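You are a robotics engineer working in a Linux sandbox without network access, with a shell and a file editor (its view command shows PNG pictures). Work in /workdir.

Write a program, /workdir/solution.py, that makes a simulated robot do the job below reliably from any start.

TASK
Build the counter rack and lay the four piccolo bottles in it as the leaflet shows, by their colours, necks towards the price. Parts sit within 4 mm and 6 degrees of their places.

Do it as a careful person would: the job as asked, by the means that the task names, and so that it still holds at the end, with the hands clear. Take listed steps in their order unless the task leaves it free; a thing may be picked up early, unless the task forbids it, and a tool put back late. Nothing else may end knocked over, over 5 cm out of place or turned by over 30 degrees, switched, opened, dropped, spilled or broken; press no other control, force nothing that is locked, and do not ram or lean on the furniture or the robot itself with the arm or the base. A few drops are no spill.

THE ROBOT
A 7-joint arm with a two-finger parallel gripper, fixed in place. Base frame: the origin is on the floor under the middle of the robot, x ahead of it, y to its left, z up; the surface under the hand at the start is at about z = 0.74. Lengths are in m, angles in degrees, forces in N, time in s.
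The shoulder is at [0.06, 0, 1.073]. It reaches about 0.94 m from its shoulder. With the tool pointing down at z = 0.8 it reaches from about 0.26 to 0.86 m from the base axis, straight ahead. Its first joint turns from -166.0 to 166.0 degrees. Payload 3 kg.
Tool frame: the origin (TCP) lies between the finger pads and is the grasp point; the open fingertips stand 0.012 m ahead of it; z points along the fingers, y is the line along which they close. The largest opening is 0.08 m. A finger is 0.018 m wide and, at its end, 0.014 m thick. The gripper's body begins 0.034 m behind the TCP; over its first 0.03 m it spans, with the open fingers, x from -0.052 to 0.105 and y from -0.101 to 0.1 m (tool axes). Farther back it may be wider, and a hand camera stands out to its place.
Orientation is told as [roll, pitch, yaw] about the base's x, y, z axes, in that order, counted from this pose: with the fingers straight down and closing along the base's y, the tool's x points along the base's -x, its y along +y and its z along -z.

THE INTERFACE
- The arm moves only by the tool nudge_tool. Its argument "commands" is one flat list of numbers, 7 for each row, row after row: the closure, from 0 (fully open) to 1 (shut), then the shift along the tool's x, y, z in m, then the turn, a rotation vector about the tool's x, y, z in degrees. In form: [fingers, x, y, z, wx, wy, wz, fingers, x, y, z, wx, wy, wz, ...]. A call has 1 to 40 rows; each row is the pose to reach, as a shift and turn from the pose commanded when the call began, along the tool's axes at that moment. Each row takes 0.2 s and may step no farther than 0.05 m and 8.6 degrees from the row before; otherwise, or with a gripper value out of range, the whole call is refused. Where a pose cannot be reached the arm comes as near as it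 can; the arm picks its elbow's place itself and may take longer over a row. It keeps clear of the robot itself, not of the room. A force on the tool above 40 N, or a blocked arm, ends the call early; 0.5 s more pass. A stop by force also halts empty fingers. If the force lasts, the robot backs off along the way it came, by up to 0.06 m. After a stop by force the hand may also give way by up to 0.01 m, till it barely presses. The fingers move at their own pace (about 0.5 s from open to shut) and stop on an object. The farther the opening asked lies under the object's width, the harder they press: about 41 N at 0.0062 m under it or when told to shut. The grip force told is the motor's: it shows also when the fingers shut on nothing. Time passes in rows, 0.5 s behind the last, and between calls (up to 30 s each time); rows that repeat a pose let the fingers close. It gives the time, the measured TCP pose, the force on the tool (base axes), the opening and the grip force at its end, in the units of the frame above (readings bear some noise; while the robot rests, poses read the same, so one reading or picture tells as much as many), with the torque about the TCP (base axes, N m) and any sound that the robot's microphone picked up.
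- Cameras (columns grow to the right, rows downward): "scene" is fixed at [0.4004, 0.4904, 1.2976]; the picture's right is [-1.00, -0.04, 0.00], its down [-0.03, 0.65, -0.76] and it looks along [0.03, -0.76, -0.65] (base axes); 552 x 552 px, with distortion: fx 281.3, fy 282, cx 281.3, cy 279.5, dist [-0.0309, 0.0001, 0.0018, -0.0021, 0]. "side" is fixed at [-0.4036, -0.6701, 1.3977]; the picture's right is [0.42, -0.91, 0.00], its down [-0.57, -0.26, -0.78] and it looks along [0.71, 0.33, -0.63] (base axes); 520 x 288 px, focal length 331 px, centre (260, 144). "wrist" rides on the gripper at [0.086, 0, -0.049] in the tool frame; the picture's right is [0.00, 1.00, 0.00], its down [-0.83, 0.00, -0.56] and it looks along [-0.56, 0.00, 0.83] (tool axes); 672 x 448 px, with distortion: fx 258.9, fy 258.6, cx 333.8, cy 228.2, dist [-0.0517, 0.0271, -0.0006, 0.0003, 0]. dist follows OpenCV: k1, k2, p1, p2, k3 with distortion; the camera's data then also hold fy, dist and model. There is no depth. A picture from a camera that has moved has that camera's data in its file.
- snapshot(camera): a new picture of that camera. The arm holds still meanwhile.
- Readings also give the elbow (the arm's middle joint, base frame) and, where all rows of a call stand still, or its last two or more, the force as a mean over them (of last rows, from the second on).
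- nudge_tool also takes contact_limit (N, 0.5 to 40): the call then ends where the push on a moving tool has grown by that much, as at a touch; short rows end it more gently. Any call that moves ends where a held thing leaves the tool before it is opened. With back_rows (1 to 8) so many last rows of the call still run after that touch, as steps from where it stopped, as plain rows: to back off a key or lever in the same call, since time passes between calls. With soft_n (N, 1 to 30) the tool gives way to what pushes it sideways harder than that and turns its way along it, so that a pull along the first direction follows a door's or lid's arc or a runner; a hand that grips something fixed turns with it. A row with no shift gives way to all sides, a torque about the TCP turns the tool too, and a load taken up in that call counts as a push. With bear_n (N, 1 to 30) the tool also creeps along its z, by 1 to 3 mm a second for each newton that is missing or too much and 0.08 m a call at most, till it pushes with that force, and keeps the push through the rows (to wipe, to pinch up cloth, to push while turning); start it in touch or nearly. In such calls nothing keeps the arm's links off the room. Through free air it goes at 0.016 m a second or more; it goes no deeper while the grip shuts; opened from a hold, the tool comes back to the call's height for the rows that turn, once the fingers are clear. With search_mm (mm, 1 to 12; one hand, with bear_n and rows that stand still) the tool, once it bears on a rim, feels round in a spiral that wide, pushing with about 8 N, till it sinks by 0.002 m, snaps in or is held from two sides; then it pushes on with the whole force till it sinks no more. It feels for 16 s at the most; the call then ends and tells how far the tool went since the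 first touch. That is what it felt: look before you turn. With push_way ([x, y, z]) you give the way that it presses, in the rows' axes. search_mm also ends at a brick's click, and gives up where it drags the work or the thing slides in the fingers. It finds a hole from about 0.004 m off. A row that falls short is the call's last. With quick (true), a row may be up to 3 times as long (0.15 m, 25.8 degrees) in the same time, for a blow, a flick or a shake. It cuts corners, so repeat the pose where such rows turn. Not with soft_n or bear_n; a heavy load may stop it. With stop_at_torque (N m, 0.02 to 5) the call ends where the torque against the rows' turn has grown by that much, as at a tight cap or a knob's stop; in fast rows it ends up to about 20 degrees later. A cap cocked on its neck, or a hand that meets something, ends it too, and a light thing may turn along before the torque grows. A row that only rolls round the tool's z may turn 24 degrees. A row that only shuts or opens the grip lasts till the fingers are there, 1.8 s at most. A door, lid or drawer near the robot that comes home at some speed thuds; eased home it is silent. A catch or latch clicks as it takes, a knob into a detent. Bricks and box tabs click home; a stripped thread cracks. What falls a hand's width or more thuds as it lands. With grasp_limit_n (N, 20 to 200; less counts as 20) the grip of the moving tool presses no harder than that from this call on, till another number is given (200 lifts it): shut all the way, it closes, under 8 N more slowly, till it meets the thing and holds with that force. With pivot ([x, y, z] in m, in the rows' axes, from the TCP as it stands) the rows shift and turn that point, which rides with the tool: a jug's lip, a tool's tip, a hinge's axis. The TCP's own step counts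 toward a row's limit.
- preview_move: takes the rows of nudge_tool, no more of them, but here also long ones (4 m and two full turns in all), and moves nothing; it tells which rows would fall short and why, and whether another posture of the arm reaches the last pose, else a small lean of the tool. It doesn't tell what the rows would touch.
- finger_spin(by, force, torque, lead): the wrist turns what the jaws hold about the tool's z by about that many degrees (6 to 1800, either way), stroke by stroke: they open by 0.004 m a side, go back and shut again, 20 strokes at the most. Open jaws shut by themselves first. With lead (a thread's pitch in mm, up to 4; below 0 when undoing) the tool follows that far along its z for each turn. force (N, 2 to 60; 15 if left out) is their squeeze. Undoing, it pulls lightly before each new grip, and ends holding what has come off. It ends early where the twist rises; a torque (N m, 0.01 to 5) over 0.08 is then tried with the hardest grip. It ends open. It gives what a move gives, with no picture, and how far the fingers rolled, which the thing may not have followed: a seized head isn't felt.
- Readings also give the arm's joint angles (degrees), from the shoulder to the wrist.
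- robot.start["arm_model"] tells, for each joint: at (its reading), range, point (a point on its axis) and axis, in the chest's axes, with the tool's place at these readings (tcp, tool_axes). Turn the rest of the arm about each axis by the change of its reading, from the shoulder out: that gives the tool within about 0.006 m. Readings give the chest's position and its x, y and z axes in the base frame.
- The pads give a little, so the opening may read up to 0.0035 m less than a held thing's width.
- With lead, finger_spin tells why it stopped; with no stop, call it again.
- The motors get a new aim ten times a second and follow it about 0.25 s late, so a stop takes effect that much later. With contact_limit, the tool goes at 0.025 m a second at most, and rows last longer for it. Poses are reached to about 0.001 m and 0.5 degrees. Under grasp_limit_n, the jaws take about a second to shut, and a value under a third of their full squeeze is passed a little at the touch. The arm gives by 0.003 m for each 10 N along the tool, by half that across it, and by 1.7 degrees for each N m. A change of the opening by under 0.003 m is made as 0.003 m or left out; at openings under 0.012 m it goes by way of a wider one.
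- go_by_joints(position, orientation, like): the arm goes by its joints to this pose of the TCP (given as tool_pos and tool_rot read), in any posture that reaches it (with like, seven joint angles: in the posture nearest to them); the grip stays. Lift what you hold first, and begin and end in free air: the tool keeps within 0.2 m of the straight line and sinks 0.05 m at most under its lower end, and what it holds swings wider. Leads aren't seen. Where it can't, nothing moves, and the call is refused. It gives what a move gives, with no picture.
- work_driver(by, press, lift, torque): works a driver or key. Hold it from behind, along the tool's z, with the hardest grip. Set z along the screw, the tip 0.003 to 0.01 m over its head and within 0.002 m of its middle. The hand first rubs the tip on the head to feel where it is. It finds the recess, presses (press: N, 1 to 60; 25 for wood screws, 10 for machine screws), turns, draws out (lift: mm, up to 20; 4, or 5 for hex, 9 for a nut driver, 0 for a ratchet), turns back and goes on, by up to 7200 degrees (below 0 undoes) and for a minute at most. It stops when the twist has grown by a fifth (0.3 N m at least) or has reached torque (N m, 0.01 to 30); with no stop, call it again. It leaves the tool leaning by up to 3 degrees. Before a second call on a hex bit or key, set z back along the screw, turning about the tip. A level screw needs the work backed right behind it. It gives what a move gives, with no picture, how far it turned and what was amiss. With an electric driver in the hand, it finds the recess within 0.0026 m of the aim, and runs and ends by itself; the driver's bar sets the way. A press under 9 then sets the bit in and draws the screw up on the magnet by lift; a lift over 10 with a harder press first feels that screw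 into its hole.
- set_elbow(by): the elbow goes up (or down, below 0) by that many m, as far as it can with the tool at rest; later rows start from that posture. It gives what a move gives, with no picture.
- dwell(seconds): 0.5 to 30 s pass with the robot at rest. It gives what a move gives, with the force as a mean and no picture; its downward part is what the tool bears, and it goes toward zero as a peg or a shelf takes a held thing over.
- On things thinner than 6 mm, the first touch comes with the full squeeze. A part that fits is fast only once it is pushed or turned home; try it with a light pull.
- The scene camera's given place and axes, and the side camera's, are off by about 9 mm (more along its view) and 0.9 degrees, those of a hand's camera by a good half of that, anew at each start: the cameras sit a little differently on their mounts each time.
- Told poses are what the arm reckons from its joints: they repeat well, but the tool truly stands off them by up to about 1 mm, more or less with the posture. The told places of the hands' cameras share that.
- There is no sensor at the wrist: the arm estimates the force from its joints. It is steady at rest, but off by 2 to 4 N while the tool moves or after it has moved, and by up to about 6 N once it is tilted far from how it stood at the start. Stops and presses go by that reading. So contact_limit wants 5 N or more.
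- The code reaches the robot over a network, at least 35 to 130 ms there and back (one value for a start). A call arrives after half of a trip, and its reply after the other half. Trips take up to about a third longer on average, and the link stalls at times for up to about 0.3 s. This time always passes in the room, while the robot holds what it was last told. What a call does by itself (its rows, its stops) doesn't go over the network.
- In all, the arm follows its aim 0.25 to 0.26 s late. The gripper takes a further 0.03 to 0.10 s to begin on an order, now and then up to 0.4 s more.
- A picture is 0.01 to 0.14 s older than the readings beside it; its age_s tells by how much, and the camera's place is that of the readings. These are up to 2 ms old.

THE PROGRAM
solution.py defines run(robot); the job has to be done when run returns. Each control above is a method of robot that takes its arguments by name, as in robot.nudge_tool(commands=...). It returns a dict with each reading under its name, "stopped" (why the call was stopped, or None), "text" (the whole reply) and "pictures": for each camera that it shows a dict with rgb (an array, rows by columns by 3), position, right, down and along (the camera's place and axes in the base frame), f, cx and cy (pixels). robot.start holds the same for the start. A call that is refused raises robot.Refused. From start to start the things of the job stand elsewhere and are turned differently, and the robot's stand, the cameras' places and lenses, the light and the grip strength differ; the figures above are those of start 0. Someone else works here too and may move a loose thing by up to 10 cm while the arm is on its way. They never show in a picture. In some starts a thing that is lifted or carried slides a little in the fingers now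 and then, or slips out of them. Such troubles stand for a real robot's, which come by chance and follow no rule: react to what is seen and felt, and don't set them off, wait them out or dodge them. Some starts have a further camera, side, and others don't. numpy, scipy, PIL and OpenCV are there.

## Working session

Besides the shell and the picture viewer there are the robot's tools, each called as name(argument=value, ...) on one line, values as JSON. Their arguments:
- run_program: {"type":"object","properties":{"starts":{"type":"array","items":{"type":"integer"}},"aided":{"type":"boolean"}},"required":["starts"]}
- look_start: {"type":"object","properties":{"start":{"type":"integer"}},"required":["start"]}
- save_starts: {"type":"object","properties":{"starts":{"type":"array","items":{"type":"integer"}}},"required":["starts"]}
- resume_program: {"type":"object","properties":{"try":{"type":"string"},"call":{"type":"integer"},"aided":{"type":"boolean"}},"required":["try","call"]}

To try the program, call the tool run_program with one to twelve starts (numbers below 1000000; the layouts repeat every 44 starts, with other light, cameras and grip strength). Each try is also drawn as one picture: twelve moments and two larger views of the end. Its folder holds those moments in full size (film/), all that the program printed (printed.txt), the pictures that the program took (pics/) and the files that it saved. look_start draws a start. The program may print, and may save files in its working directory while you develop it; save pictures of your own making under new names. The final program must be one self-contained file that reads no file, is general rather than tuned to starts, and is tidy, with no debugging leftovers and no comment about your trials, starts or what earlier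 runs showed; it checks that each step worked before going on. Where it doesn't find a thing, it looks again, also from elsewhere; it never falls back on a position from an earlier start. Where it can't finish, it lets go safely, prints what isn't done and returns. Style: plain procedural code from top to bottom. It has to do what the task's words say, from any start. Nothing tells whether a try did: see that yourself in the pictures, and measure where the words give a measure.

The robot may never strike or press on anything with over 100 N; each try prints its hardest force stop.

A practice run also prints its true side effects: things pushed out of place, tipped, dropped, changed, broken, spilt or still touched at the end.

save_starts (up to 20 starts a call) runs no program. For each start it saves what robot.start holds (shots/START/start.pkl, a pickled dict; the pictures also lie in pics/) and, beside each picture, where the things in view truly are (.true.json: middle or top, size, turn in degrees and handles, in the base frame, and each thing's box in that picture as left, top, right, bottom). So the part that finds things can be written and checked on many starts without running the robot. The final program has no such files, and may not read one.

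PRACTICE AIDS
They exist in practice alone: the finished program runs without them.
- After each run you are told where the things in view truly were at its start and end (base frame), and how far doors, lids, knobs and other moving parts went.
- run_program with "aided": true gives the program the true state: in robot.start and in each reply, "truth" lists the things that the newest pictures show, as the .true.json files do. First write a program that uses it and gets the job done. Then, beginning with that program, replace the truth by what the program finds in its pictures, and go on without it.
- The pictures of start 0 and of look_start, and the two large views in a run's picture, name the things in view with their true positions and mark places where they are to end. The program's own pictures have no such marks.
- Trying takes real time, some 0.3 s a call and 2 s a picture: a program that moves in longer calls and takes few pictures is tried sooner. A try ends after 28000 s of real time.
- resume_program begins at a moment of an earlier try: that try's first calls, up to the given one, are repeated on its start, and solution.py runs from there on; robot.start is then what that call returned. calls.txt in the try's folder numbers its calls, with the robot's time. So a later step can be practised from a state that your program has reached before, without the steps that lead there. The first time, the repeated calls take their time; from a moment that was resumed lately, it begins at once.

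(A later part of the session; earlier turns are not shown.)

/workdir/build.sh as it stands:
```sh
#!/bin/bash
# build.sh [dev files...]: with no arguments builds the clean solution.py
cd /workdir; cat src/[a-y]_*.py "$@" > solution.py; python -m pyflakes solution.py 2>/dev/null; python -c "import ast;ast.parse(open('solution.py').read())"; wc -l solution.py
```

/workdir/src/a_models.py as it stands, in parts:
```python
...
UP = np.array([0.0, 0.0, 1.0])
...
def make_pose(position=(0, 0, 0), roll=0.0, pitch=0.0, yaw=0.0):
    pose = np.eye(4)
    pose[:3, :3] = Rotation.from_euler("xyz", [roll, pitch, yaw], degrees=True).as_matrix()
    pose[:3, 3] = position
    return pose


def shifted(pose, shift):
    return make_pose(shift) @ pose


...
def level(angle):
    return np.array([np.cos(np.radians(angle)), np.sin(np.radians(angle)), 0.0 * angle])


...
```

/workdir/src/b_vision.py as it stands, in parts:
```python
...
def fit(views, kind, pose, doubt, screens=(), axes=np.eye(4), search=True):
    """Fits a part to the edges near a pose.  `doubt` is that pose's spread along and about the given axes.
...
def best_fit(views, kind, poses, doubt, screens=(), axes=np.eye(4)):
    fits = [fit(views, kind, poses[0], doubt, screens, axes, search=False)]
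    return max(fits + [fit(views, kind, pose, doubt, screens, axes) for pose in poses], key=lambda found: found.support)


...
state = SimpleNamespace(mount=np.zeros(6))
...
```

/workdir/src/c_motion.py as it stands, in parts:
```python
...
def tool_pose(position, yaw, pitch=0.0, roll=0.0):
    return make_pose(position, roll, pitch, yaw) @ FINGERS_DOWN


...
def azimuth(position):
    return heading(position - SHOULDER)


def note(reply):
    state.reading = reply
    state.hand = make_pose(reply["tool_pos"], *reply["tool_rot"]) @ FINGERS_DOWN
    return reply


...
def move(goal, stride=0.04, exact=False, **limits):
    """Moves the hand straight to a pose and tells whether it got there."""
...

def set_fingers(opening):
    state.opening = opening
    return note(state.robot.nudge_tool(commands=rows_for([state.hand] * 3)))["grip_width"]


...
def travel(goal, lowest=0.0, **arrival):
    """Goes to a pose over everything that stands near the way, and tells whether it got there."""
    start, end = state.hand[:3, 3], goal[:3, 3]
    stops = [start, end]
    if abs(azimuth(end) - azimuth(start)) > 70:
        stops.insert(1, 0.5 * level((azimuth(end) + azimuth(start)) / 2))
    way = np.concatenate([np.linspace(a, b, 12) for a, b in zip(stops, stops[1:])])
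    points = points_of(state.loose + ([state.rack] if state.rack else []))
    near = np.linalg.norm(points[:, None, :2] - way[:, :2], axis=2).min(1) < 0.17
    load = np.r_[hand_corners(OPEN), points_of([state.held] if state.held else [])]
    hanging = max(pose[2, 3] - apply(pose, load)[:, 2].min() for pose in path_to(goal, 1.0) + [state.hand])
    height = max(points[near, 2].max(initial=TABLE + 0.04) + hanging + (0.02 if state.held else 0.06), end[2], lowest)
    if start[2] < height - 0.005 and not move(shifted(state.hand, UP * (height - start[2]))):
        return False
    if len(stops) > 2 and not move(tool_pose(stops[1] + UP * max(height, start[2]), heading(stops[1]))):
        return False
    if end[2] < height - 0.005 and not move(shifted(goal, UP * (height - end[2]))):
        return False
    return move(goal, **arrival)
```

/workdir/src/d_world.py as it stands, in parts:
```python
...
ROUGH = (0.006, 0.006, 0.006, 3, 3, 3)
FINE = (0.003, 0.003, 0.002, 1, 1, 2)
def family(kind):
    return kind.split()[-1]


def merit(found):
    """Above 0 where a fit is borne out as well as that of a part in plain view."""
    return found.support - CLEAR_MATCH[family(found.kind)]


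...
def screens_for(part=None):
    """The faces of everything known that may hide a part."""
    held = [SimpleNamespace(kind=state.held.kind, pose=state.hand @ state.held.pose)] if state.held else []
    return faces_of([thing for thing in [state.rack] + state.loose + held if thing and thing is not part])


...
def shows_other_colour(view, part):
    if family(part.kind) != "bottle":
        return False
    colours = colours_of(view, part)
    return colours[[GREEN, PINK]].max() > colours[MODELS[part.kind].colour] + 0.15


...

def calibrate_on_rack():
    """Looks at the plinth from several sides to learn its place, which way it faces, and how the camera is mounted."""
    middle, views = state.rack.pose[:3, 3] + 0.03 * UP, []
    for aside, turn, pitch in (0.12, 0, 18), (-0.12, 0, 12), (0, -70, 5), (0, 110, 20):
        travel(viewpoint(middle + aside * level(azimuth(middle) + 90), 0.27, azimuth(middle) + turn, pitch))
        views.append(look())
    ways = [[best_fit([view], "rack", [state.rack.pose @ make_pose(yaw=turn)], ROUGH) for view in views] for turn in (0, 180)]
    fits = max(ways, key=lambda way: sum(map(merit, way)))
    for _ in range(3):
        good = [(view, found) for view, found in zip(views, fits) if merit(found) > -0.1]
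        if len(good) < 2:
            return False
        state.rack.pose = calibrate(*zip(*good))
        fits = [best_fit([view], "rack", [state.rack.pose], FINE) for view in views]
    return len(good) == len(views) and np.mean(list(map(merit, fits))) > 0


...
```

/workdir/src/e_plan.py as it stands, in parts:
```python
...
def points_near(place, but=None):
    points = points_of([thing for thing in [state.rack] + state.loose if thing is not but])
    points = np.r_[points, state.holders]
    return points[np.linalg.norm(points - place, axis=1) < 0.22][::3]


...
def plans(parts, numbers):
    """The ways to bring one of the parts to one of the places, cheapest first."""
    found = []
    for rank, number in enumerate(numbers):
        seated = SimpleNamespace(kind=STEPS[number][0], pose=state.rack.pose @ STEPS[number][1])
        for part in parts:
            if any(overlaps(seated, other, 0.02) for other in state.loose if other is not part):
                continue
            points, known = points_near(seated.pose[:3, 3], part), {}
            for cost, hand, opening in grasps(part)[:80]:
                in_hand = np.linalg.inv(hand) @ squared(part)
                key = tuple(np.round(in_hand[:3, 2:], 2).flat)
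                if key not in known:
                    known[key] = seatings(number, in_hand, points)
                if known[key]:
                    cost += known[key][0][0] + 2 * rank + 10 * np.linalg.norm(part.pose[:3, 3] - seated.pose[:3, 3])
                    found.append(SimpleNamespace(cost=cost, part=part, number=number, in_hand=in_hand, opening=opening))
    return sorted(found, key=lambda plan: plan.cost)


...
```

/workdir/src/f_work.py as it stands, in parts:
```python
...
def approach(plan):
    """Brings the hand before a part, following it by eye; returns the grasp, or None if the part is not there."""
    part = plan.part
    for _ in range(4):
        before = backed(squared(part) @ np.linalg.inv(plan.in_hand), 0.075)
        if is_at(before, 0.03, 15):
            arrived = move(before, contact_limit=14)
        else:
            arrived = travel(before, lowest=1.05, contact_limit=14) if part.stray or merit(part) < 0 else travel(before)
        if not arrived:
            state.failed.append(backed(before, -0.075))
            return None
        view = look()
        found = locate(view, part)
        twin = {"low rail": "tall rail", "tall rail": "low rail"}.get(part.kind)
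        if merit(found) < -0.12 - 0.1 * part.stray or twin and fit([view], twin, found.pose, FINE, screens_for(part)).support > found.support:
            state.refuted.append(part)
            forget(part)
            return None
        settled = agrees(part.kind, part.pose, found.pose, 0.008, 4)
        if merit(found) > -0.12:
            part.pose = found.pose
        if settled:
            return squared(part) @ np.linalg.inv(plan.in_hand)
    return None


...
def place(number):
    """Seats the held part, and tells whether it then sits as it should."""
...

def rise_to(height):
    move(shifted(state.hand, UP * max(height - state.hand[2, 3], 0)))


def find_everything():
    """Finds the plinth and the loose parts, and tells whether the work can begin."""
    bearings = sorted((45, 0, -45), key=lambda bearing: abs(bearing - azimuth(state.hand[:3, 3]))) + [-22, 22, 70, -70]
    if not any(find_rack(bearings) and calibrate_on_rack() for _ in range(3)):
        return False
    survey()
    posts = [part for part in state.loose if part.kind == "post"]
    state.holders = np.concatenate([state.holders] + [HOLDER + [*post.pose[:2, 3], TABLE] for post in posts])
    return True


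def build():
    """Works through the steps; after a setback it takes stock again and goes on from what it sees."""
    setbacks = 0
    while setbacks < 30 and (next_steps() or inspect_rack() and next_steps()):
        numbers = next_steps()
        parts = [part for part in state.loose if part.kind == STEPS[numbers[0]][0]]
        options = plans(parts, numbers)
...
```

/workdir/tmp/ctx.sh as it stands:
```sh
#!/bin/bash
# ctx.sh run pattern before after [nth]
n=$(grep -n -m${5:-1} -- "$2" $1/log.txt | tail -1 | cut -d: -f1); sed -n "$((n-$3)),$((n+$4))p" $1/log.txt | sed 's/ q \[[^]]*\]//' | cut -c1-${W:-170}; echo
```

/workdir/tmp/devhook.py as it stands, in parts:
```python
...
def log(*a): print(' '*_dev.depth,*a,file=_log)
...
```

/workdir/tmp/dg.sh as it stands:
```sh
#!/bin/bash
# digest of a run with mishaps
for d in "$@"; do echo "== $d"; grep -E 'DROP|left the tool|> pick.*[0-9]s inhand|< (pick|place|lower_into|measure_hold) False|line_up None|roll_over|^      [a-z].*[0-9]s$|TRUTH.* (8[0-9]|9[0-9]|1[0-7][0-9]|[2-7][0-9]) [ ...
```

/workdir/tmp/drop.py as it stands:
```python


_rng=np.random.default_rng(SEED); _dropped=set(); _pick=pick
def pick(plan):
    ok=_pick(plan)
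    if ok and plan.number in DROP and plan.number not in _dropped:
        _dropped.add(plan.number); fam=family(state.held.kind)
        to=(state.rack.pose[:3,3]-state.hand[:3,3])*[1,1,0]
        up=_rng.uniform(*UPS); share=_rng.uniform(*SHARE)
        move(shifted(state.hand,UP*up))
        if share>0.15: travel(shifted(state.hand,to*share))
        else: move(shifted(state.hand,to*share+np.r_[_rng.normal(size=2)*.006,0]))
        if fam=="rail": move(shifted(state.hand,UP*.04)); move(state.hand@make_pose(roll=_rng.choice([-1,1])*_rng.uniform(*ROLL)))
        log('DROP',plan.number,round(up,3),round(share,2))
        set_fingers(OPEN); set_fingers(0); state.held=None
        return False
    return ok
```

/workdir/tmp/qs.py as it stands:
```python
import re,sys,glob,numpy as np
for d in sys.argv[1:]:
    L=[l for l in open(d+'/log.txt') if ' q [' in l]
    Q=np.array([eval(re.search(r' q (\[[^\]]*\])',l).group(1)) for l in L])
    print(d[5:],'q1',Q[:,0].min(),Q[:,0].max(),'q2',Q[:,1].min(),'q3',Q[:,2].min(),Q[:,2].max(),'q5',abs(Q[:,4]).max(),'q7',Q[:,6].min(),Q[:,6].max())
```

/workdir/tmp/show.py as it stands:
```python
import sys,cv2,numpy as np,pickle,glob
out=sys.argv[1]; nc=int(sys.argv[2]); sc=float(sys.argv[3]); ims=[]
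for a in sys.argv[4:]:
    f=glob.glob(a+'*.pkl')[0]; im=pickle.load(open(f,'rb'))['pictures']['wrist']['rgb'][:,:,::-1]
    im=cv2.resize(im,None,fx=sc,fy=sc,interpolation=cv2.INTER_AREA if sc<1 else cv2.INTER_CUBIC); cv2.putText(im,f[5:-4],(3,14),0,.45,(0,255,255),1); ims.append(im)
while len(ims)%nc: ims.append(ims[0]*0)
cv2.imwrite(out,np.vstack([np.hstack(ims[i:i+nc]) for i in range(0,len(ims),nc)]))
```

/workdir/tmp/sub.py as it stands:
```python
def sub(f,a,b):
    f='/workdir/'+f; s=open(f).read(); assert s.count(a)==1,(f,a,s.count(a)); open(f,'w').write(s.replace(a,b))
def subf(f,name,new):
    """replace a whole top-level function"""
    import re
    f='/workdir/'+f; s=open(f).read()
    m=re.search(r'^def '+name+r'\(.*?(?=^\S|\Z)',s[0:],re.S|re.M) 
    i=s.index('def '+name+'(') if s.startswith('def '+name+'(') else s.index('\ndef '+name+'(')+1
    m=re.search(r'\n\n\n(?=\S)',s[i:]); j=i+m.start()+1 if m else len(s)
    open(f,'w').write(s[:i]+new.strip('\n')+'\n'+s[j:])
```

View /workdir/tmp/a.png

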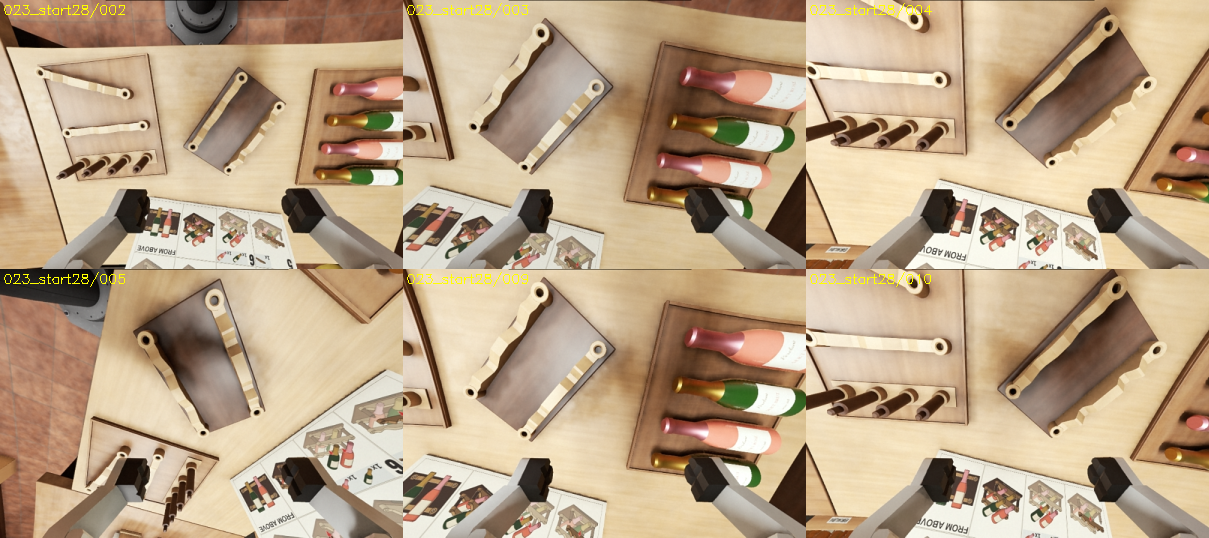

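```bash
cd /workdir/tmp; cat > ed.py <<'EOF'
from sub import *
sub('src/f_work.py','''def rise_to(height):
    move(shifted(state.hand, UP * max(height - state.hand[2, 3], 0)))


''','')
sub('src/c_motion.py','def set_fingers(','''def rise_to(height):
    return state.hand[2, 3] > height - 0.005 or move(shifted(state.hand, UP * (height - state.hand[2, 3])))


def mend_posture():
    """Brings the elbow back over the shoulder when the arm has wound itself up; with a load, only near a joint's limit."""
    first, second, third = np.abs(state.reading["joint angles"][:3])
    if max(first, third) < 155 and second < 92 if state.held else third < 55:
        return
    bearing = float(azimuth(state.hand[:3, 3]))
    rest = tool_pose(0.55 * level(bearing) + 1.15 * UP, bearing)
    rise_to(1.1)
    if np.hypot(*state.hand[:2, 3]) > 0.6:
        move(shifted(state.hand, rest[:3, 3] - state.hand[:3, 3]))
    try:
        note(state.robot.go_by_joints(position=rest[:3, 3].tolist(), orientation=[0, 0, bearing], like=[bearing, 0, 0, 100, 0, 80, 0]))
    except state.robot.Refused:
        note(state.robot.set_elbow(by=0.2))


def set_fingers(''')
sub('src/c_motion.py','''    start, end = state.hand[:3, 3], goal[:3, 3]
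    stops''','''    mend_posture()
    start, end = state.hand[:3, 3], goal[:3, 3]
    stops''')
sub('src/c_motion.py','''    if start[2] < height - 0.005 and not move(shifted(state.hand, UP * (height - start[2]))):
''','''    if not rise_to(height):
''')
sub('src/d_world.py','def calibrate_on_rack(','''def fit_plinth(view, pose):
    """Fits the plinth in a picture of a camera that may still be a centimetre or two off its told place."""
    found = best_fit([view], "rack", [pose], FINE)
    starts = [shifted(pose, (x, y, 0)) for x, y in product((0, -0.014, 0.014), repeat=2)]
    return found if merit(found) > 0.05 else max(found, best_fit([view], "rack", starts, ROUGH), key=merit)


def calibrate_on_rack(''')
sub('src/d_world.py','''best_fit([view], "rack", [state.rack.pose @ make_pose(yaw=turn)], ROUGH)''','''fit_plinth(view, state.rack.pose @ make_pose(yaw=turn))''')
sub('src/d_world.py','''fits = [best_fit([view], "rack", [state.rack.pose], FINE) for view in views]''','''fits = [fit_plinth(view, state.rack.pose) for view in views]''')
EOF
python ed.py; cd ..; cat > tmp/posttest.py <<'EOF'


def run(robot):
    state.robot, state.opening, state.held = robot, 0, None
    note(robot.start)
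    print(state.reading["joint angles"], state.reading["elbow"])
    mend_posture()
    print(state.reading["text"][:700])
EOF
./build.sh tmp/posttest.py
```

```text
1205 solution.py
```

resume_program(try="023_start16", call=121, aided=true)

```text
start 16: the program ran to its end; ended at 183 s after 5 calls; force stops 0; side effects: cr post is still touched; picture: runs/024_start16/film.png
truly, at the start (base frame, m): rack plinth middle [0.415, 0.39, 0.767], turned -161.0 degrees; rack post middle [0.655, 0.271, 0.798], turned -38.0 degrees; rack post middle [0.703, 0.234, 0.798], turned -38.0 degrees; rack post middle [0.751, 0.198, 0.798], turned -38.0 degrees; rack post middle [0.798, 0.161, 0.798], turned -38.0 degrees; low cradle rail middle [0.672, 0.145, 0.762], turned -38.0 degrees; tall cradle rail middle [0.617, 0.073, 0.768], turned -38.0 degrees; piccolo bottle middle [0.141, 0.613, 0.775], turned 37.0 degrees; piccolo bottle middle [0.082, 0.568, 0.775], turned 37.0 degrees; piccolo bottle middle [0.2, 0.657, 0.775], turned 37.0 degrees; piccolo bottle middle [0.259, 0.702, 0.775], turned 37.0 degrees; parts board middle [0.666, 0.137, 0.754], turned -38.0 degrees
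truly, at the end (base frame, m): rack plinth middle [0.415, 0.39, 0.767], turned -161.0 degrees; rack post middle [0.379, 0.399, 1.133], turned -15.0 degrees; rack post middle [0.703, 0.234, 0.798], turned -38.0 degrees; rack post middle [0.751, 0.198, 0.798], turned -38.0 degrees; rack post middle [0.798, 0.161, 0.798], turned -38.0 degrees; low cradle rail middle [0.672, 0.145, 0.762], turned -38.0 degrees; tall cradle rail middle [0.617, 0.073, 0.768], turned -38.0 degrees; piccolo bottle middle [0.141, 0.613, 0.775], turned 37.0 degrees; piccolo bottle middle [0.082, 0.568, 0.775], turned 37.0 degrees; piccolo bottle middle [0.378, 0.374, 0.796], turned -161.0 degrees; piccolo bottle middle [0.454, 0.399, 0.796], turned -161.0 degrees
[163.7, -84.2, -89.2, 102.7, -84.7, 88.0, 49.9] [0.385, -0.0089, 1.106]
t: 182.5
tool_pos: [0.3783, 0.3989, 1.15]
tool_rot: [-0.1, 0.1, 46.2]
wrist_force: [-0.7, -0.3, -0.4]
ft_torque: [-0.22, 0.1, -0.07]
grip_width: 0.0191
gripper_force: 39.0
joint angles: [47.4, -9.0, 3.8, 117.0, 0.6, 72.1, 4.8]
elbow: [0.078, 0.0269, 1.398]
chest position: [0.0001, -0.0001, 1.073]
chest axes: [[1.0, 0.0, 0.0], [0.0, 1.0, 0.0], [0.0, 0.0, 1.0]]
```

```bash
cd /workdir/tmp; cat > ed.py <<'EOF'
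from sub import *
sub('src/e_plan.py','''    points = np.r_[points, state.holders]
''','''    if but is not None and but.stray:
        points = np.r_[points, state.holders]
''')
sub('src/e_plan.py','''2 * rank + 10 * np.linalg.norm(''','''2 * rank - 5 * part.stray + 10 * np.linalg.norm(''')
sub('src/f_work.py','''        twin = {"low rail": "tall rail", "tall rail": "low rail"}.get(part.kind)
        if merit(found) < -0.12 - 0.1 * part.stray or twin and fit([view], twin, found.pose, FINE, screens_for(part)).support > found.support:
''','''        twin = {"low rail": "tall rail", "tall rail": "low rail"}.get(part.kind)
        mistaken = twin and fit([view], twin, found.pose, FINE, screens_for(part)).support > found.support
        if mistaken or shows_other_colour(view, found) or merit(found) < -0.12 - 0.1 * part.stray:
''')
EOF
python ed.py; cat > fake.py <<'EOF'


_frng=np.random.default_rng(SEED+1); _fdone=set(); _fpick=pick; _fplace=place
def _offset(about):
    d=_frng.choice([.012,.02,.035,.06,.074,.1])*level(_frng.uniform(0,360)); y=_frng.choice([0,0,1])*_frng.uniform(-25,25)
    log('FAKE',d*1000,round(y)); return make_pose(about*[1,1,0]+d,yaw=y)@make_pose(-about*[1,1,0])
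def pick(plan):
    if plan.number in FPICK and ('p',plan.number) not in _fdone:
        _fdone.add(('p',plan.number)); T=_offset(plan.part.pose[:3,3]); bottle=family(plan.part.kind)=='bottle'
        for p in ([q for q in state.loose if (family(q.kind)=='bottle')==bottle] if _frng.random()<.6 or plan.part.kind=='post' else [plan.part]): p.pose=T@p.pose
    return _fpick(plan)
def place(number):
    if number in FPLACE and number not in _fdone:
        _fdone.add(number); state.rack.pose=_offset(state.rack.pose[:3,3])@state.rack.pose
    return _fplace(number)
EOF
cat > cfg.py <<'EOF'

SEED=int(time.time()*1000)%100000 if (time:=__import__('time')) else 0
DROP={0,1,8,9}; UPS=(.0,.05); SHARE=(0,1.0); ROLL=(0,1)
FPICK={0,1,3,6,7,8}; FPLACE={0,1,4,6,9}
EOF
cd ..; ./build.sh tmp/devhook.py tmp/cfg.py tmp/fake.py
```

```text
1291 solution.py
```

run_program(starts=[16,26,3,10], aided=true)

```text
start 16: the program ran to its end; ended at 649 s after 401 calls; force stops 0; side effects: none; picture: runs/025_start16/film.png
truly, at the start (base frame, m): rack plinth middle [0.415, 0.39, 0.767], turned -161.0 degrees; rack post middle [0.655, 0.271, 0.798], turned -38.0 degrees; rack post middle [0.703, 0.234, 0.798], turned -38.0 degrees; rack post middle [0.751, 0.198, 0.798], turned -38.0 degrees; rack post middle [0.798, 0.161, 0.798], turned -38.0 degrees; low cradle rail middle [0.672, 0.145, 0.762], turned -38.0 degrees; tall cradle rail middle [0.617, 0.073, 0.768], turned -38.0 degrees; piccolo bottle middle [0.141, 0.613, 0.775], turned 37.0 degrees; piccolo bottle middle [0.082, 0.568, 0.775], turned 37.0 degrees; piccolo bottle middle [0.2, 0.657, 0.775], turned 37.0 degrees; piccolo bottle middle [0.259, 0.702, 0.775], turned 37.0 degrees; parts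 board middle [0.666, 0.137, 0.754], turned -38.0 degrees
truly, at the end (base frame, m): rack plinth middle [0.415, 0.39, 0.767], turned -161.0 degrees; rack post middle [0.49, 0.476, 0.807], turned 4.0 degrees; rack post middle [0.301, 0.411, 0.807], turned 7.0 degrees; rack post middle [0.339, 0.303, 0.807], turned -19.0 degrees; rack post middle [0.528, 0.369, 0.807], turned -15.0 degrees; low cradle rail middle [0.434, 0.336, 0.849], turned 19.0 degrees; tall cradle rail middle [0.396, 0.444, 0.855], turned 19.0 degrees; piccolo bottle middle [0.379, 0.374, 0.876], turned -161.0 degrees; piccolo bottle middle [0.455, 0.399, 0.876], turned -161.0 degrees; piccolo bottle middle [0.378, 0.374, 0.796], turned -161.0 degrees; piccolo bottle middle [0.454, 0.398, 0.796], turned -161.0 degrees; leaflet middle [0.599, 0.682, 0.873], turned -35.0 degrees; parts board middle [0.666, 0.137, 0.754], turned -38.0 degrees
placed 10 pics 99 cpu 109 err 1 1 0 1 1 1 0 0 1 1

start 26: the program ran to its end; ended at 605 s after 418 calls; force stops 0; side effects: none; picture: runs/025_start26/film.png
truly, at the start (base frame, m): rack plinth middle [0.438, 0.448, 0.767], turned 87.0 degrees; rack post middle [0.674, 0.361, 0.798], turned -47.0 degrees; rack post middle [0.715, 0.317, 0.798], turned -47.0 degrees; rack post middle [0.756, 0.274, 0.798], turned -47.0 degrees; rack post middle [0.797, 0.23, 0.798], turned -47.0 degrees; low cradle rail middle [0.67, 0.234, 0.762], turned -47.0 degrees; tall cradle rail middle [0.604, 0.172, 0.768], turned -47.0 degrees; piccolo bottle middle [0.156, 0.691, 0.775], turned 41.0 degrees; piccolo bottle middle [0.1, 0.642, 0.775], turned 41.0 degrees; piccolo bottle middle [0.211, 0.74, 0.775], turned 41.0 degrees; piccolo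 bottle middle [0.267, 0.788, 0.775], turned 41.0 degrees
truly, at the end (base frame, m): rack plinth middle [0.438, 0.448, 0.767], turned 87.0 degrees; rack post middle [0.501, 0.545, 0.807], turned -36.0 degrees; rack post middle [0.387, 0.551, 0.807], turned 14.0 degrees; rack post middle [0.489, 0.345, 0.807], turned -41.0 degrees; rack post middle [0.376, 0.352, 0.807], turned 7.0 degrees; low cradle rail middle [0.382, 0.452, 0.849], turned 87.0 degrees; tall cradle rail middle [0.496, 0.445, 0.855], turned 86.0 degrees; piccolo bottle middle [0.432, 0.409, 0.796], turned 87.0 degrees; piccolo bottle middle [0.437, 0.488, 0.796], turned 87.0 degrees; piccolo bottle middle [0.434, 0.409, 0.876], turned 87.0 degrees; piccolo bottle middle [0.436, 0.489, 0.876], turned 87.0 degrees; leaflet middle [0.695, 0.619, 0.873], turned -42.0 degrees; parts board middle [0.662, 0.227, 0.754], turned -47.0 degrees
placed 10 pics 104 cpu 89 err 1 1 1 1 1 1 1 1 2 1

start 3: the program ran to its end; ended at 586 s after 401 calls; force stops 0; side effects: none; picture: runs/025_start3/film.png
truly, at the start (base frame, m): rack plinth middle [0.518, 0.428, 0.767], turned -147.0 degrees; rack post middle [0.709, 0.34, 0.798], turned -47.0 degrees; rack post middle [0.75, 0.296, 0.798], turned -47.0 degrees; rack post middle [0.791, 0.252, 0.798], turned -47.0 degrees; rack post middle [0.833, 0.209, 0.798], turned -47.0 degrees; low cradle rail middle [0.705, 0.213, 0.762], turned -47.0 degrees; tall cradle rail middle [0.64, 0.151, 0.768], turned -47.0 degrees; piccolo bottle middle [0.261, 0.591, 0.775], turned 39.0 degrees; piccolo bottle middle [0.203, 0.544, 0.775], turned 39.0 degrees; piccolo bottle middle [0.318, 0.638, 0.775], turned 39.0 degrees; piccolo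 bottle middle [0.375, 0.684, 0.775], turned 39.0 degrees; parts board middle [0.289, 0.612, 0.747], turned -51.0 degrees
truly, at the end (base frame, m): rack plinth middle [0.518, 0.428, 0.767], turned -147.0 degrees; rack post middle [0.57, 0.531, 0.807], turned -10.0 degrees; rack post middle [0.633, 0.435, 0.807], turned -7.0 degrees; rack post middle [0.403, 0.42, 0.807], turned -2.0 degrees; rack post middle [0.466, 0.325, 0.807], turned -29.0 degrees; low cradle rail middle [0.549, 0.381, 0.849], turned 33.0 degrees; tall cradle rail middle [0.487, 0.476, 0.855], turned 33.0 degrees; piccolo bottle middle [0.486, 0.404, 0.876], turned -147.0 degrees; piccolo bottle middle [0.553, 0.448, 0.876], turned -147.0 degrees; piccolo bottle middle [0.487, 0.401, 0.796], turned -147.0 degrees; piccolo bottle middle [0.553, 0.447, 0.796], turned -147.0 degrees; leaflet middle [0.659, 0.665, 0.873], turned -47.0 degrees; parts board middle [0.698, 0.206, 0.754], turned -47.0 degrees
placed 10 pics 97 cpu 94 err 1 2 0 1 1 1 1 0 2 1

start 10: the program ran to its end; ended at 540 s after 383 calls; force stops 0; side effects: none; picture: runs/025_start10/film.png
truly, at the start (base frame, m): rack plinth middle [0.366, 0.414, 0.767], turned 10.0 degrees; rack post middle [0.635, 0.353, 0.798], turned -45.0 degrees; rack post middle [0.677, 0.311, 0.798], turned -45.0 degrees; rack post middle [0.72, 0.268, 0.798], turned -45.0 degrees; rack post middle [0.763, 0.226, 0.798], turned -45.0 degrees; low cradle rail middle [0.636, 0.225, 0.762], turned -45.0 degrees; tall cradle rail middle [0.572, 0.161, 0.768], turned -45.0 degrees; piccolo bottle middle [0.149, 0.626, 0.775], turned 41.0 degrees; piccolo bottle middle [0.093, 0.578, 0.775], turned 41.0 degrees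; piccolo bottle middle [0.204, 0.675, 0.775], turned 41.0 degrees; piccolo bottle middle [0.259, 0.724, 0.775], turned 41.0 degrees; parts board middle [0.629, 0.218, 0.754], turned -45.0 degrees
truly, at the end (base frame, m): rack plinth middle [0.366, 0.414, 0.767], turned 10.0 degrees; rack post middle [0.455, 0.487, 0.807], turned -36.0 degrees; rack post middle [0.474, 0.375, 0.807], turned -2.0 degrees; rack post middle [0.258, 0.453, 0.807], turned -27.0 degrees; rack post middle [0.277, 0.341, 0.807], turned -9.0 degrees; low cradle rail middle [0.356, 0.47, 0.849], turned 10.0 degrees; tall cradle rail middle [0.376, 0.358, 0.855], turned 10.0 degrees; piccolo bottle middle [0.326, 0.41, 0.796], turned 10.0 degrees; piccolo bottle middle [0.405, 0.425, 0.796], turned 10.0 degrees; piccolo bottle middle [0.326, 0.411, 0.876], turned 10.0 degrees; piccolo bottle middle [0.405, 0.424, 0.876], turned 10.0 degrees; leaflet middle [0.605, 0.666, 0.873], turned -46.0 degrees; parts board middle [0.628, 0.218, 0.754], turned -45.0 degrees
placed 10 pics 96 cpu 90 err 1 0 0 1 1 0 0 0 0 1
```

```bash
cd /workdir; python tmp/qs.py runs/025_*; for d in runs/025_*; do echo "== $d joints $(grep -c like $d/log.txt) stops $(grep -c 'STOP' $d/log.txt)"; grep -E 'FAKE|< pick|< place|> find_rack|> survey|put_back|left the tool|search_mm' $d/log.txt | sed -E 's/ cpu.*//; s/^ *//; s/\[ *(-?[0-9.]+) +(-?[0-9.]+) +0\. *\]/\1,\2/; s/> survey.*/S/; s/> find_rack.*/R/; s/< pick True/P/; s/< place True/OK;/; s/< pick False/pF/; s/< place False/plF/; s/\.[0-9]+//g; s/.*left the tool.*/SLIP/' | tr '\n' ' '; echo; done; ./build.sh tmp/devhook.py tmp/cfg.py tmp/drop.py
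```

```text
025_start10 q1 -15 71 q2 -37 q3 1 64 q5 46 q7 -90 79
025_start16 q1 8 164 q2 -16 q3 -118 34 q5 53 q7 -90 118
025_start26 q1 -87 78 q2 -44 q3 -27 141 q5 42 q7 -149 64
025_start3 q1 20 85 q2 -34 q3 -45 7 q5 38 q7 -90 94
== runs/025_start10 joints 1 stops 4
R S FAKE -26,-22 0 pF S P FAKE -12,-32 0 R OK; FAKE -5,10 0 P FAKE 10,6 7 R OK; FAKE 2,-19 0 pF S P OK; P OK; P OK; P FAKE -6,-34 15 R OK; FAKE -47,-87 0 pF S P FAKE -4,10 0 R OK; FAKE 99,-9 -2 pF S P OK; FAKE 3,-11 0 P OK; P FAKE -27,-68 0 R OK; 
== runs/025_start16 joints 1 stops 3
R S FAKE -4,-10 0 pF S P FAKE -9,-17 0 R OK; FAKE -39,-92 0 pF S P FAKE 62,39 0 R OK; P FAKE -10,-33 0 R OK; P OK; P OK; FAKE 29,-18 -13 pF S P OK; FAKE -9,7 -4 pF S pF S P FAKE 10,-6 19 R OK; FAKE 2,-34 2 pF S P OK; FAKE 67,-29 -5 pF S P OK; P FAKE 65,33 0 R OK; 
== runs/025_start26 joints 1 stops 2
R S FAKE 0,-11 0 P FAKE -88,-45 21 R plF S P OK; FAKE 8,-8 0 P FAKE -93,-35 0 R OK; P OK; FAKE 27,-22 0 pF S P OK; P FAKE 4,59 0 R OK; P OK; FAKE -52,-51 14 pF S P FAKE -99,-9 15 R OK; FAKE 31,-15 0 pF S P OK; FAKE 34,2 0 pF S P OK; P FAKE 4,-19 -4 R OK; 
== runs/025_start3 joints 0 stops 2
R S FAKE -5,99 12 pF S P FAKE 4,10 -9 R OK; FAKE 73,-7 0 pF S P FAKE 80,59 -8 R OK; P FAKE 8,33 0 R OK; P OK; P OK; FAKE -7,-9 0 pF S P OK; FAKE 64,76 23 pF S P FAKE 34,5 -14 R OK; FAKE 25,-23 0 pF S P OK; FAKE 58,-12 0 pF S P OK; P FAKE 58,12 0 R OK; 
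1293 solution.py
```

run_program(starts=[11,12,13], aided=true)

```text
start 11: the program ran to its end; ended at 162 s after 105 calls; force stops 0; side effects: none; picture: runs/026_start11/film.png
truly, at the start (base frame, m): rack plinth middle [0.364, 0.344, 0.767], turned -3.0 degrees; rack post middle [0.619, 0.243, 0.798], turned -36.0 degrees; rack post middle [0.668, 0.208, 0.798], turned -36.0 degrees; rack post middle [0.716, 0.172, 0.798], turned -36.0 degrees; rack post middle [0.765, 0.137, 0.798], turned -36.0 degrees; low cradle rail middle [0.611, 0.092, 0.762], turned -42.0 degrees; tall cradle rail middle [0.586, 0.045, 0.768], turned -36.0 degrees; piccolo bottle middle [0.11, 0.577, 0.775], turned 56.0 degrees; piccolo bottle middle [0.068, 0.516, 0.775], turned 56.0 degrees; piccolo bottle middle [0.151, 0.638, 0.775], turned 56.0 degrees; piccolo bottle middle [0.193, 0.699, 0.775], turned 56.0 degrees; parts board middle [0.131, 0.605, 0.747], turned -34.0 degrees
truly, at the end (base frame, m): rack plinth middle [0.364, 0.344, 0.767], turned -3.0 degrees; rack post middle [0.619, 0.243, 0.798], turned -36.0 degrees; rack post middle [0.668, 0.208, 0.798], turned -36.0 degrees; rack post middle [0.716, 0.172, 0.798], turned -36.0 degrees; rack post middle [0.765, 0.137, 0.798], turned -36.0 degrees; low cradle rail middle [0.611, 0.092, 0.762], turned -42.0 degrees; tall cradle rail middle [0.586, 0.045, 0.768], turned -36.0 degrees; piccolo bottle middle [0.11, 0.577, 0.775], turned 56.0 degrees; piccolo bottle middle [0.068, 0.516, 0.775], turned 56.0 degrees; piccolo bottle middle [0.149, 0.635, 0.775], turned 52.0 degrees; piccolo bottle middle [0.248, 0.611, 0.775], turned 43.0 degrees; parts board middle [0.131, 0.605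, 0.747], turned -34.0 degrees
Not done: step 1, a green bottle.
Not done: step 2, a pink bottle.
Not done: step 3, a post.
Not done: step 4, a post.
Not done: step 5, a post.
Not done: step 6, a post.
Not done: step 7, a low rail.
Not done: step 8, a tall rail.
Not done: step 9, a pink bottle.
Not done: step 10, a green bottle.
placed 0 pics 35 cpu 25 err 99 99 99 99 99 99 99 99 99 99

start 12: the program ran to its end; ended at 799 s after 585 calls; force stops 1, the hardest at 40 N; side effects: none; picture: runs/026_start12/film.png
truly, at the start (base frame, m): rack plinth middle [0.303, 0.403, 0.767], turned -97.0 degrees; rack post middle [0.58, 0.321, 0.798], turned -55.0 degrees; rack post middle [0.614, 0.272, 0.798], turned -55.0 degrees; rack post middle [0.648, 0.222, 0.798], turned -55.0 degrees; rack post middle [0.683, 0.173, 0.798], turned -55.0 degrees; low cradle rail middle [0.557, 0.195, 0.762], turned -55.0 degrees; tall cradle rail middle [0.484, 0.144, 0.768], turned -55.0 degrees; piccolo bottle middle [0.061, 0.631, 0.775], turned 36.0 degrees; piccolo bottle middle [0.001, 0.588, 0.775], turned 36.0 degrees; piccolo bottle middle [0.122, 0.674, 0.775], turned 36.0 degrees; piccolo bottle middle [0.182, 0.717, 0.775], turned 36.0 degrees; parts board middle [0.091, 0.65, 0.747], turned -54.0 degrees
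truly, at the end (base frame, m): rack plinth middle [0.303, 0.403, 0.767], turned -97.0 degrees; rack post middle [0.372, 0.495, 0.807], turned -50.0 degrees; rack post middle [0.259, 0.509, 0.807], turned -14.0 degrees; rack post middle [0.347, 0.297, 0.807], turned -8.0 degrees; rack post middle [0.234, 0.31, 0.807], turned -18.0 degrees; low cradle rail middle [0.359, 0.396, 0.849], turned 83.0 degrees; tall cradle rail middle [0.247, 0.41, 0.855], turned 83.0 degrees; piccolo bottle middle [0.312, 0.442, 0.796], turned -97.0 degrees; piccolo bottle middle [0.304, 0.362, 0.796], turned -97.0 degrees; piccolo bottle middle [0.155, 0.668, 0.775], turned 74.0 degrees; piccolo bottle middle [0.182, 0.717, 0.775], turned 36.0 degrees; parts board middle [0.092, 0.65, 0.747], turned -54.0 degrees; leaflet middle [0.474, 0.728, 0.873], turned -46.0 degrees
Not done: step 9, a pink bottle.
Not done: step 10, a green bottle.
placed 8 pics 147 cpu 91 err 0 2 0 0 0 1 1 1 80 80

start 13: the program ran to its end; ended at 205 s after 147 calls; force stops 0; side effects: none; picture: runs/026_start13/film.png
truly, at the start (base frame, m): rack plinth middle [0.369, 0.439, 0.767], turned 141.0 degrees; rack post middle [0.6, 0.342, 0.798], turned -48.0 degrees; rack post middle [0.64, 0.297, 0.798], turned -48.0 degrees; rack post middle [0.68, 0.253, 0.798], turned -48.0 degrees; rack post middle [0.72, 0.208, 0.798], turned -48.0 degrees; low cradle rail middle [0.593, 0.215, 0.762], turned -48.0 degrees; tall cradle rail middle [0.526, 0.155, 0.768], turned -48.0 degrees; piccolo bottle middle [0.141, 0.647, 0.775], turned 44.0 degrees; piccolo bottle middle [0.088, 0.596, 0.775], turned 44.0 degrees; piccolo bottle middle [0.195, 0.698, 0.775], turned 44.0 degrees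; piccolo bottle middle [0.248, 0.749, 0.775], turned 44.0 degrees; parts board middle [0.168, 0.67, 0.747], turned -46.0 degrees
truly, at the end (base frame, m): rack plinth middle [0.369, 0.439, 0.767], turned 141.0 degrees; rack post middle [0.6, 0.342, 0.798], turned -48.0 degrees; rack post middle [0.64, 0.297, 0.798], turned -48.0 degrees; rack post middle [0.68, 0.253, 0.798], turned -48.0 degrees; rack post middle [0.72, 0.208, 0.798], turned -48.0 degrees; low cradle rail middle [0.593, 0.215, 0.762], turned -48.0 degrees; tall cradle rail middle [0.526, 0.155, 0.768], turned -48.0 degrees; piccolo bottle middle [0.398, 0.411, 0.796], turned 141.0 degrees; piccolo bottle middle [0.311, 0.506, 0.782], turned 42.0 degrees; piccolo bottle middle [0.195, 0.698, 0.775], turned 44.0 degrees; piccolo bottle middle [0.248, 0.749, 0.775], turned 44.0 degrees; parts board middle [0.168, 0.67, 0.747], turned -46.0 degrees; leaflet middle [0.652, 0.595, 0.873], turned -48.0 degrees
Not done: step 2, a pink bottle.
Not done: step 3, a post.
Not done: step 4, a post.
Not done: step 5, a post.
Not done: step 6, a post.
Not done: step 7, a low rail.
Not done: step 8, a tall rail.
Not done: step 9, a pink bottle.
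Not done: step 10, a green bottle.
placed 1 pics 44 cpu 27 err 1 53 99 99 99 99 99 99 80 99
```

```bash
cd /workdir; N=14 tmp/dg.sh runs/026_start11 runs/026_start13; N=30 tmp/dg.sh runs/026_start12; for s in 11 12 13; do grep -n '< survey' runs/026_start$s/log.txt | tail -1 | cut -d: -f1 | while read n; do sed -n "$((n+1)),$((n+10))p" runs/026_start$s/log.txt | grep bottle | cut -c1-100; done; echo; done; ls runs/026_start1[123]/*.pkl | awk -F/ '{a[$2]=$3} END{for(k in a) print k,a[k]}'
```

```text
== runs/026_start11
 > find_rack [45, 0, -45 ..7]
 < find_rack True 
 DROP 0 0.011 0.26
  TRUTH piccolo bottle [0.149, 0.635, 0.775] 52.0 91 4
 < plans []  
== runs/026_start13
 > find_rack [45, 0, -45 ..7]
 < find_rack True 
 DROP 0 0.02 0.14
 DROP 1 0.033 0.67
 < plans []  
== runs/026_start12
 > find_rack [45, 0, -45 ..7]
 < find_rack True 
 DROP 0 0.003 0.5
 [35] the force on the tool passed its limit at 40 N (the readings are from after the stop); the commanded pose is now the me
  TRUTH piccolo bottle [0.187, 0.512, 0.791] 34.0 80 174
 < pick False 
      green bottle(187.7 511.7 790.5 | 79.5 -0.4 35.0) m+0.19/312s
 > pick plan -1.3 #0 o0.061 green bottle(187.7 511.7 790.5 | 79.5 -0.4 35.0) m+0.19/312s inhand(20.0 0.0 0.0 | -90.0 0.0 -90.
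  [113] the held thing left the tool; the commanded pose is now the measured one 
 < pick False 
  TRUTH piccolo bottle [0.193, 0.513, 0.791] 29.0 80 6
 < pick False 
  TRUTH piccolo bottle [0.196, 0.516, 0.79] 29.0 81 4
 < place False 
 DROP 1 0.045 0.34
 DROP 8 0.046 0.03
  TRUTH piccolo bottle [0.155, 0.668, 0.775] 74.0 97 34
 < plans []  
      green bottle(248.2 610.2 773.2 | 89.6 -0.0 43.1) m+0.18/89
      green bottle(110.0 575.9 773.5 | 89.4 -0.0 56.1) m+0.17/95
      pink bottle(149.7 633.7 774.5 | 89.7 0.0 52.2) m+0.11/90
      pink bottle(67.7 514.1 772.3 | 89.7 0.1 55.9) m+0.04/104

      green bottle(182.2 716.9 772.8 | 89.5 0.1 36.3) m+0.17/88
      pink bottle(155.4 669.0 771.1 | 91.0 0.0 36.8) m+0.07/92
 placed 0 green bottle (-40.0 4.0 56.1 | 89.6 0.1 -0.0)
 placed 1 pink bottle (40.0 6.0 56.1 | 89.6 -0.0 -0.0)

      green bottle(248.4 750.1 775.5 | 90.0 0.1 43.2) m+0.15/91
      pink bottle(193.7 699.4 773.5 | 90.2 0.0 43.7) m+0.12/96
      pink bottle(312.5 505.6 776.0 | 88.4 -0.1 42.8) m+0.05/102
 placed 0 green bottle (-39.7 3.8 56.7 | 90.3 0.3 -0.3)

026_start11 035.pkl
026_start12 147.pkl
026_start13 044.pkl
```

```bash
cd /workdir; export OMP_NUM_THREADS=1; grep -n 'pic ' runs/026_start12/log.txt | tail -3 | tr '\n' ' '; python tmp/show.py tmp/a.png 3 0.7 runs/026_start11/035 runs/026_start12/147 runs/026_start13/044; W=190 tmp/ctx.sh runs/026_start12 'passed its limit' 5 3;  W=190 tmp/ctx.sh runs/026_start12 'left the tool' 14 1
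```

```text
1255:  [580] pic 145 1257:  [582] pic 146 1276:  [585] pic 147  [31] t 60.0 2  [0.0498, 0.6462, 0.8452] [-0.1, 0.7, 125.6] F [0.1, 0.8, -4.6] w 0.0515  
 [32] t 61.7 6  [0.1765, 0.5254, 0.8449] [-0.1, 0.7, 125.6] F [0.7, 0.1, -4.0] w 0.0515  
 [33] t 62.7 2  [0.176, 0.5249, 0.8131] [0.2, 0.3, 125.5] F [0.0, -0.5, -3.8] w 0.0515  
 DROP 0 0.003 0.5
 [34] t 64.0 3  [0.176, 0.5249, 0.813] [0.2, 0.3, 125.5] F [-0.1, -0.6, 0.0] w 0.0796  
 [35] t 65.5 3  [0.1765, 0.5295, 0.8278] [-0.6, 0.2, 125.6] F [-1.3, -0.2, 5.6] w 0.0 STOP stopped in row 3: the force on the tool passed its limit at 40 N (the readings are from after the s
 [36] t 67.0 5  [0.1758, 0.5291, 0.9491] [-0.5, 0.1, 125.6] F [-0.3, -0.1, -1.9] w 0.0  
 [37] t 68.6 3  [0.1758, 0.5291, 0.949] [-0.5, 0.1, 125.6] F [-0.2, 0.0, -1.9] w 0.0799  
 > inspect_rack

      post(648.5 221.9 799.1 | -0.2 -0.1 -0.0) m+0.13/46
      pink bottle(122.3 674.8 772.4 | 90.0 0.0 37.7) m+0.11/88
      low rail(558.2 193.6 747.0 | 0.4 0.5 124.7) m+0.05/196
 < plans [plan -1.3 #0 o0.061 green bottle(187.7 511.7 790.5 | 79.5 -0.4 35.0) m+0.19/312s inhand(20.0 0.0 0.0 | -90.0 0.0 -90.0), plan -1.3 #0 o0.061 green bottle(187.7 511.7 790.5 | 79.5 -
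 > pick plan -1.3 #0 o0.061 green bottle(187.7 511.7 790.5 | 79.5 -0.4 35.0) m+0.19/312s inhand(20.0 0.0 0.0 | -90.0 0.0 -90.0)
  [106] t 168.6 11  [0.1681, 0.5395, 1.05] [-0.1, 10.7, 124.9] F [1.0, 0.7, -0.8] w 0.0799  
  [107] t 176.9 6 {'contact_limit': 14} [0.1679, 0.5391, 0.8609] [0.1, 10.3, 124.8] F [1.1, 0.8, 1.9] w 0.0799  
  [108] pic 32
  < best_fit green bottle(187.0 511.7 792.1 | 79.1 0.1 35.1) m+0.08/185  
  [109] t 178.4 3  [0.168, 0.5391, 0.8609] [0.1, 10.3, 124.8] F [1.0, 0.8, 1.8] w 0.0608  
  [110] t 182.2 16 {'contact_limit': 12} [0.1756, 0.5275, 0.7888] [0.0, 10.8, 124.8] F [-0.5, 1.0, 0.5] w 0.0608  
  [111] pic 33
  < best_fit green bottle(186.4 512.4 792.1 | 80.1 -0.1 34.9) m+0.18/124  
  [112] t 183.6 3  [0.1755, 0.5275, 0.7887] [0.0, 10.7, 125.2] F [-1.6, 1.8, 0.2] w 0.0515  
  [113] t 185.8 5  [0.1765, 0.5294, 0.8259] [-0.1, 10.8, 125.2] F [0.5, 0.4, 3.5] w 0.0 STOP stopped in row 5: the held thing left the tool; the commanded pose is now the measured one 
 < pick False cpu0.2 
```

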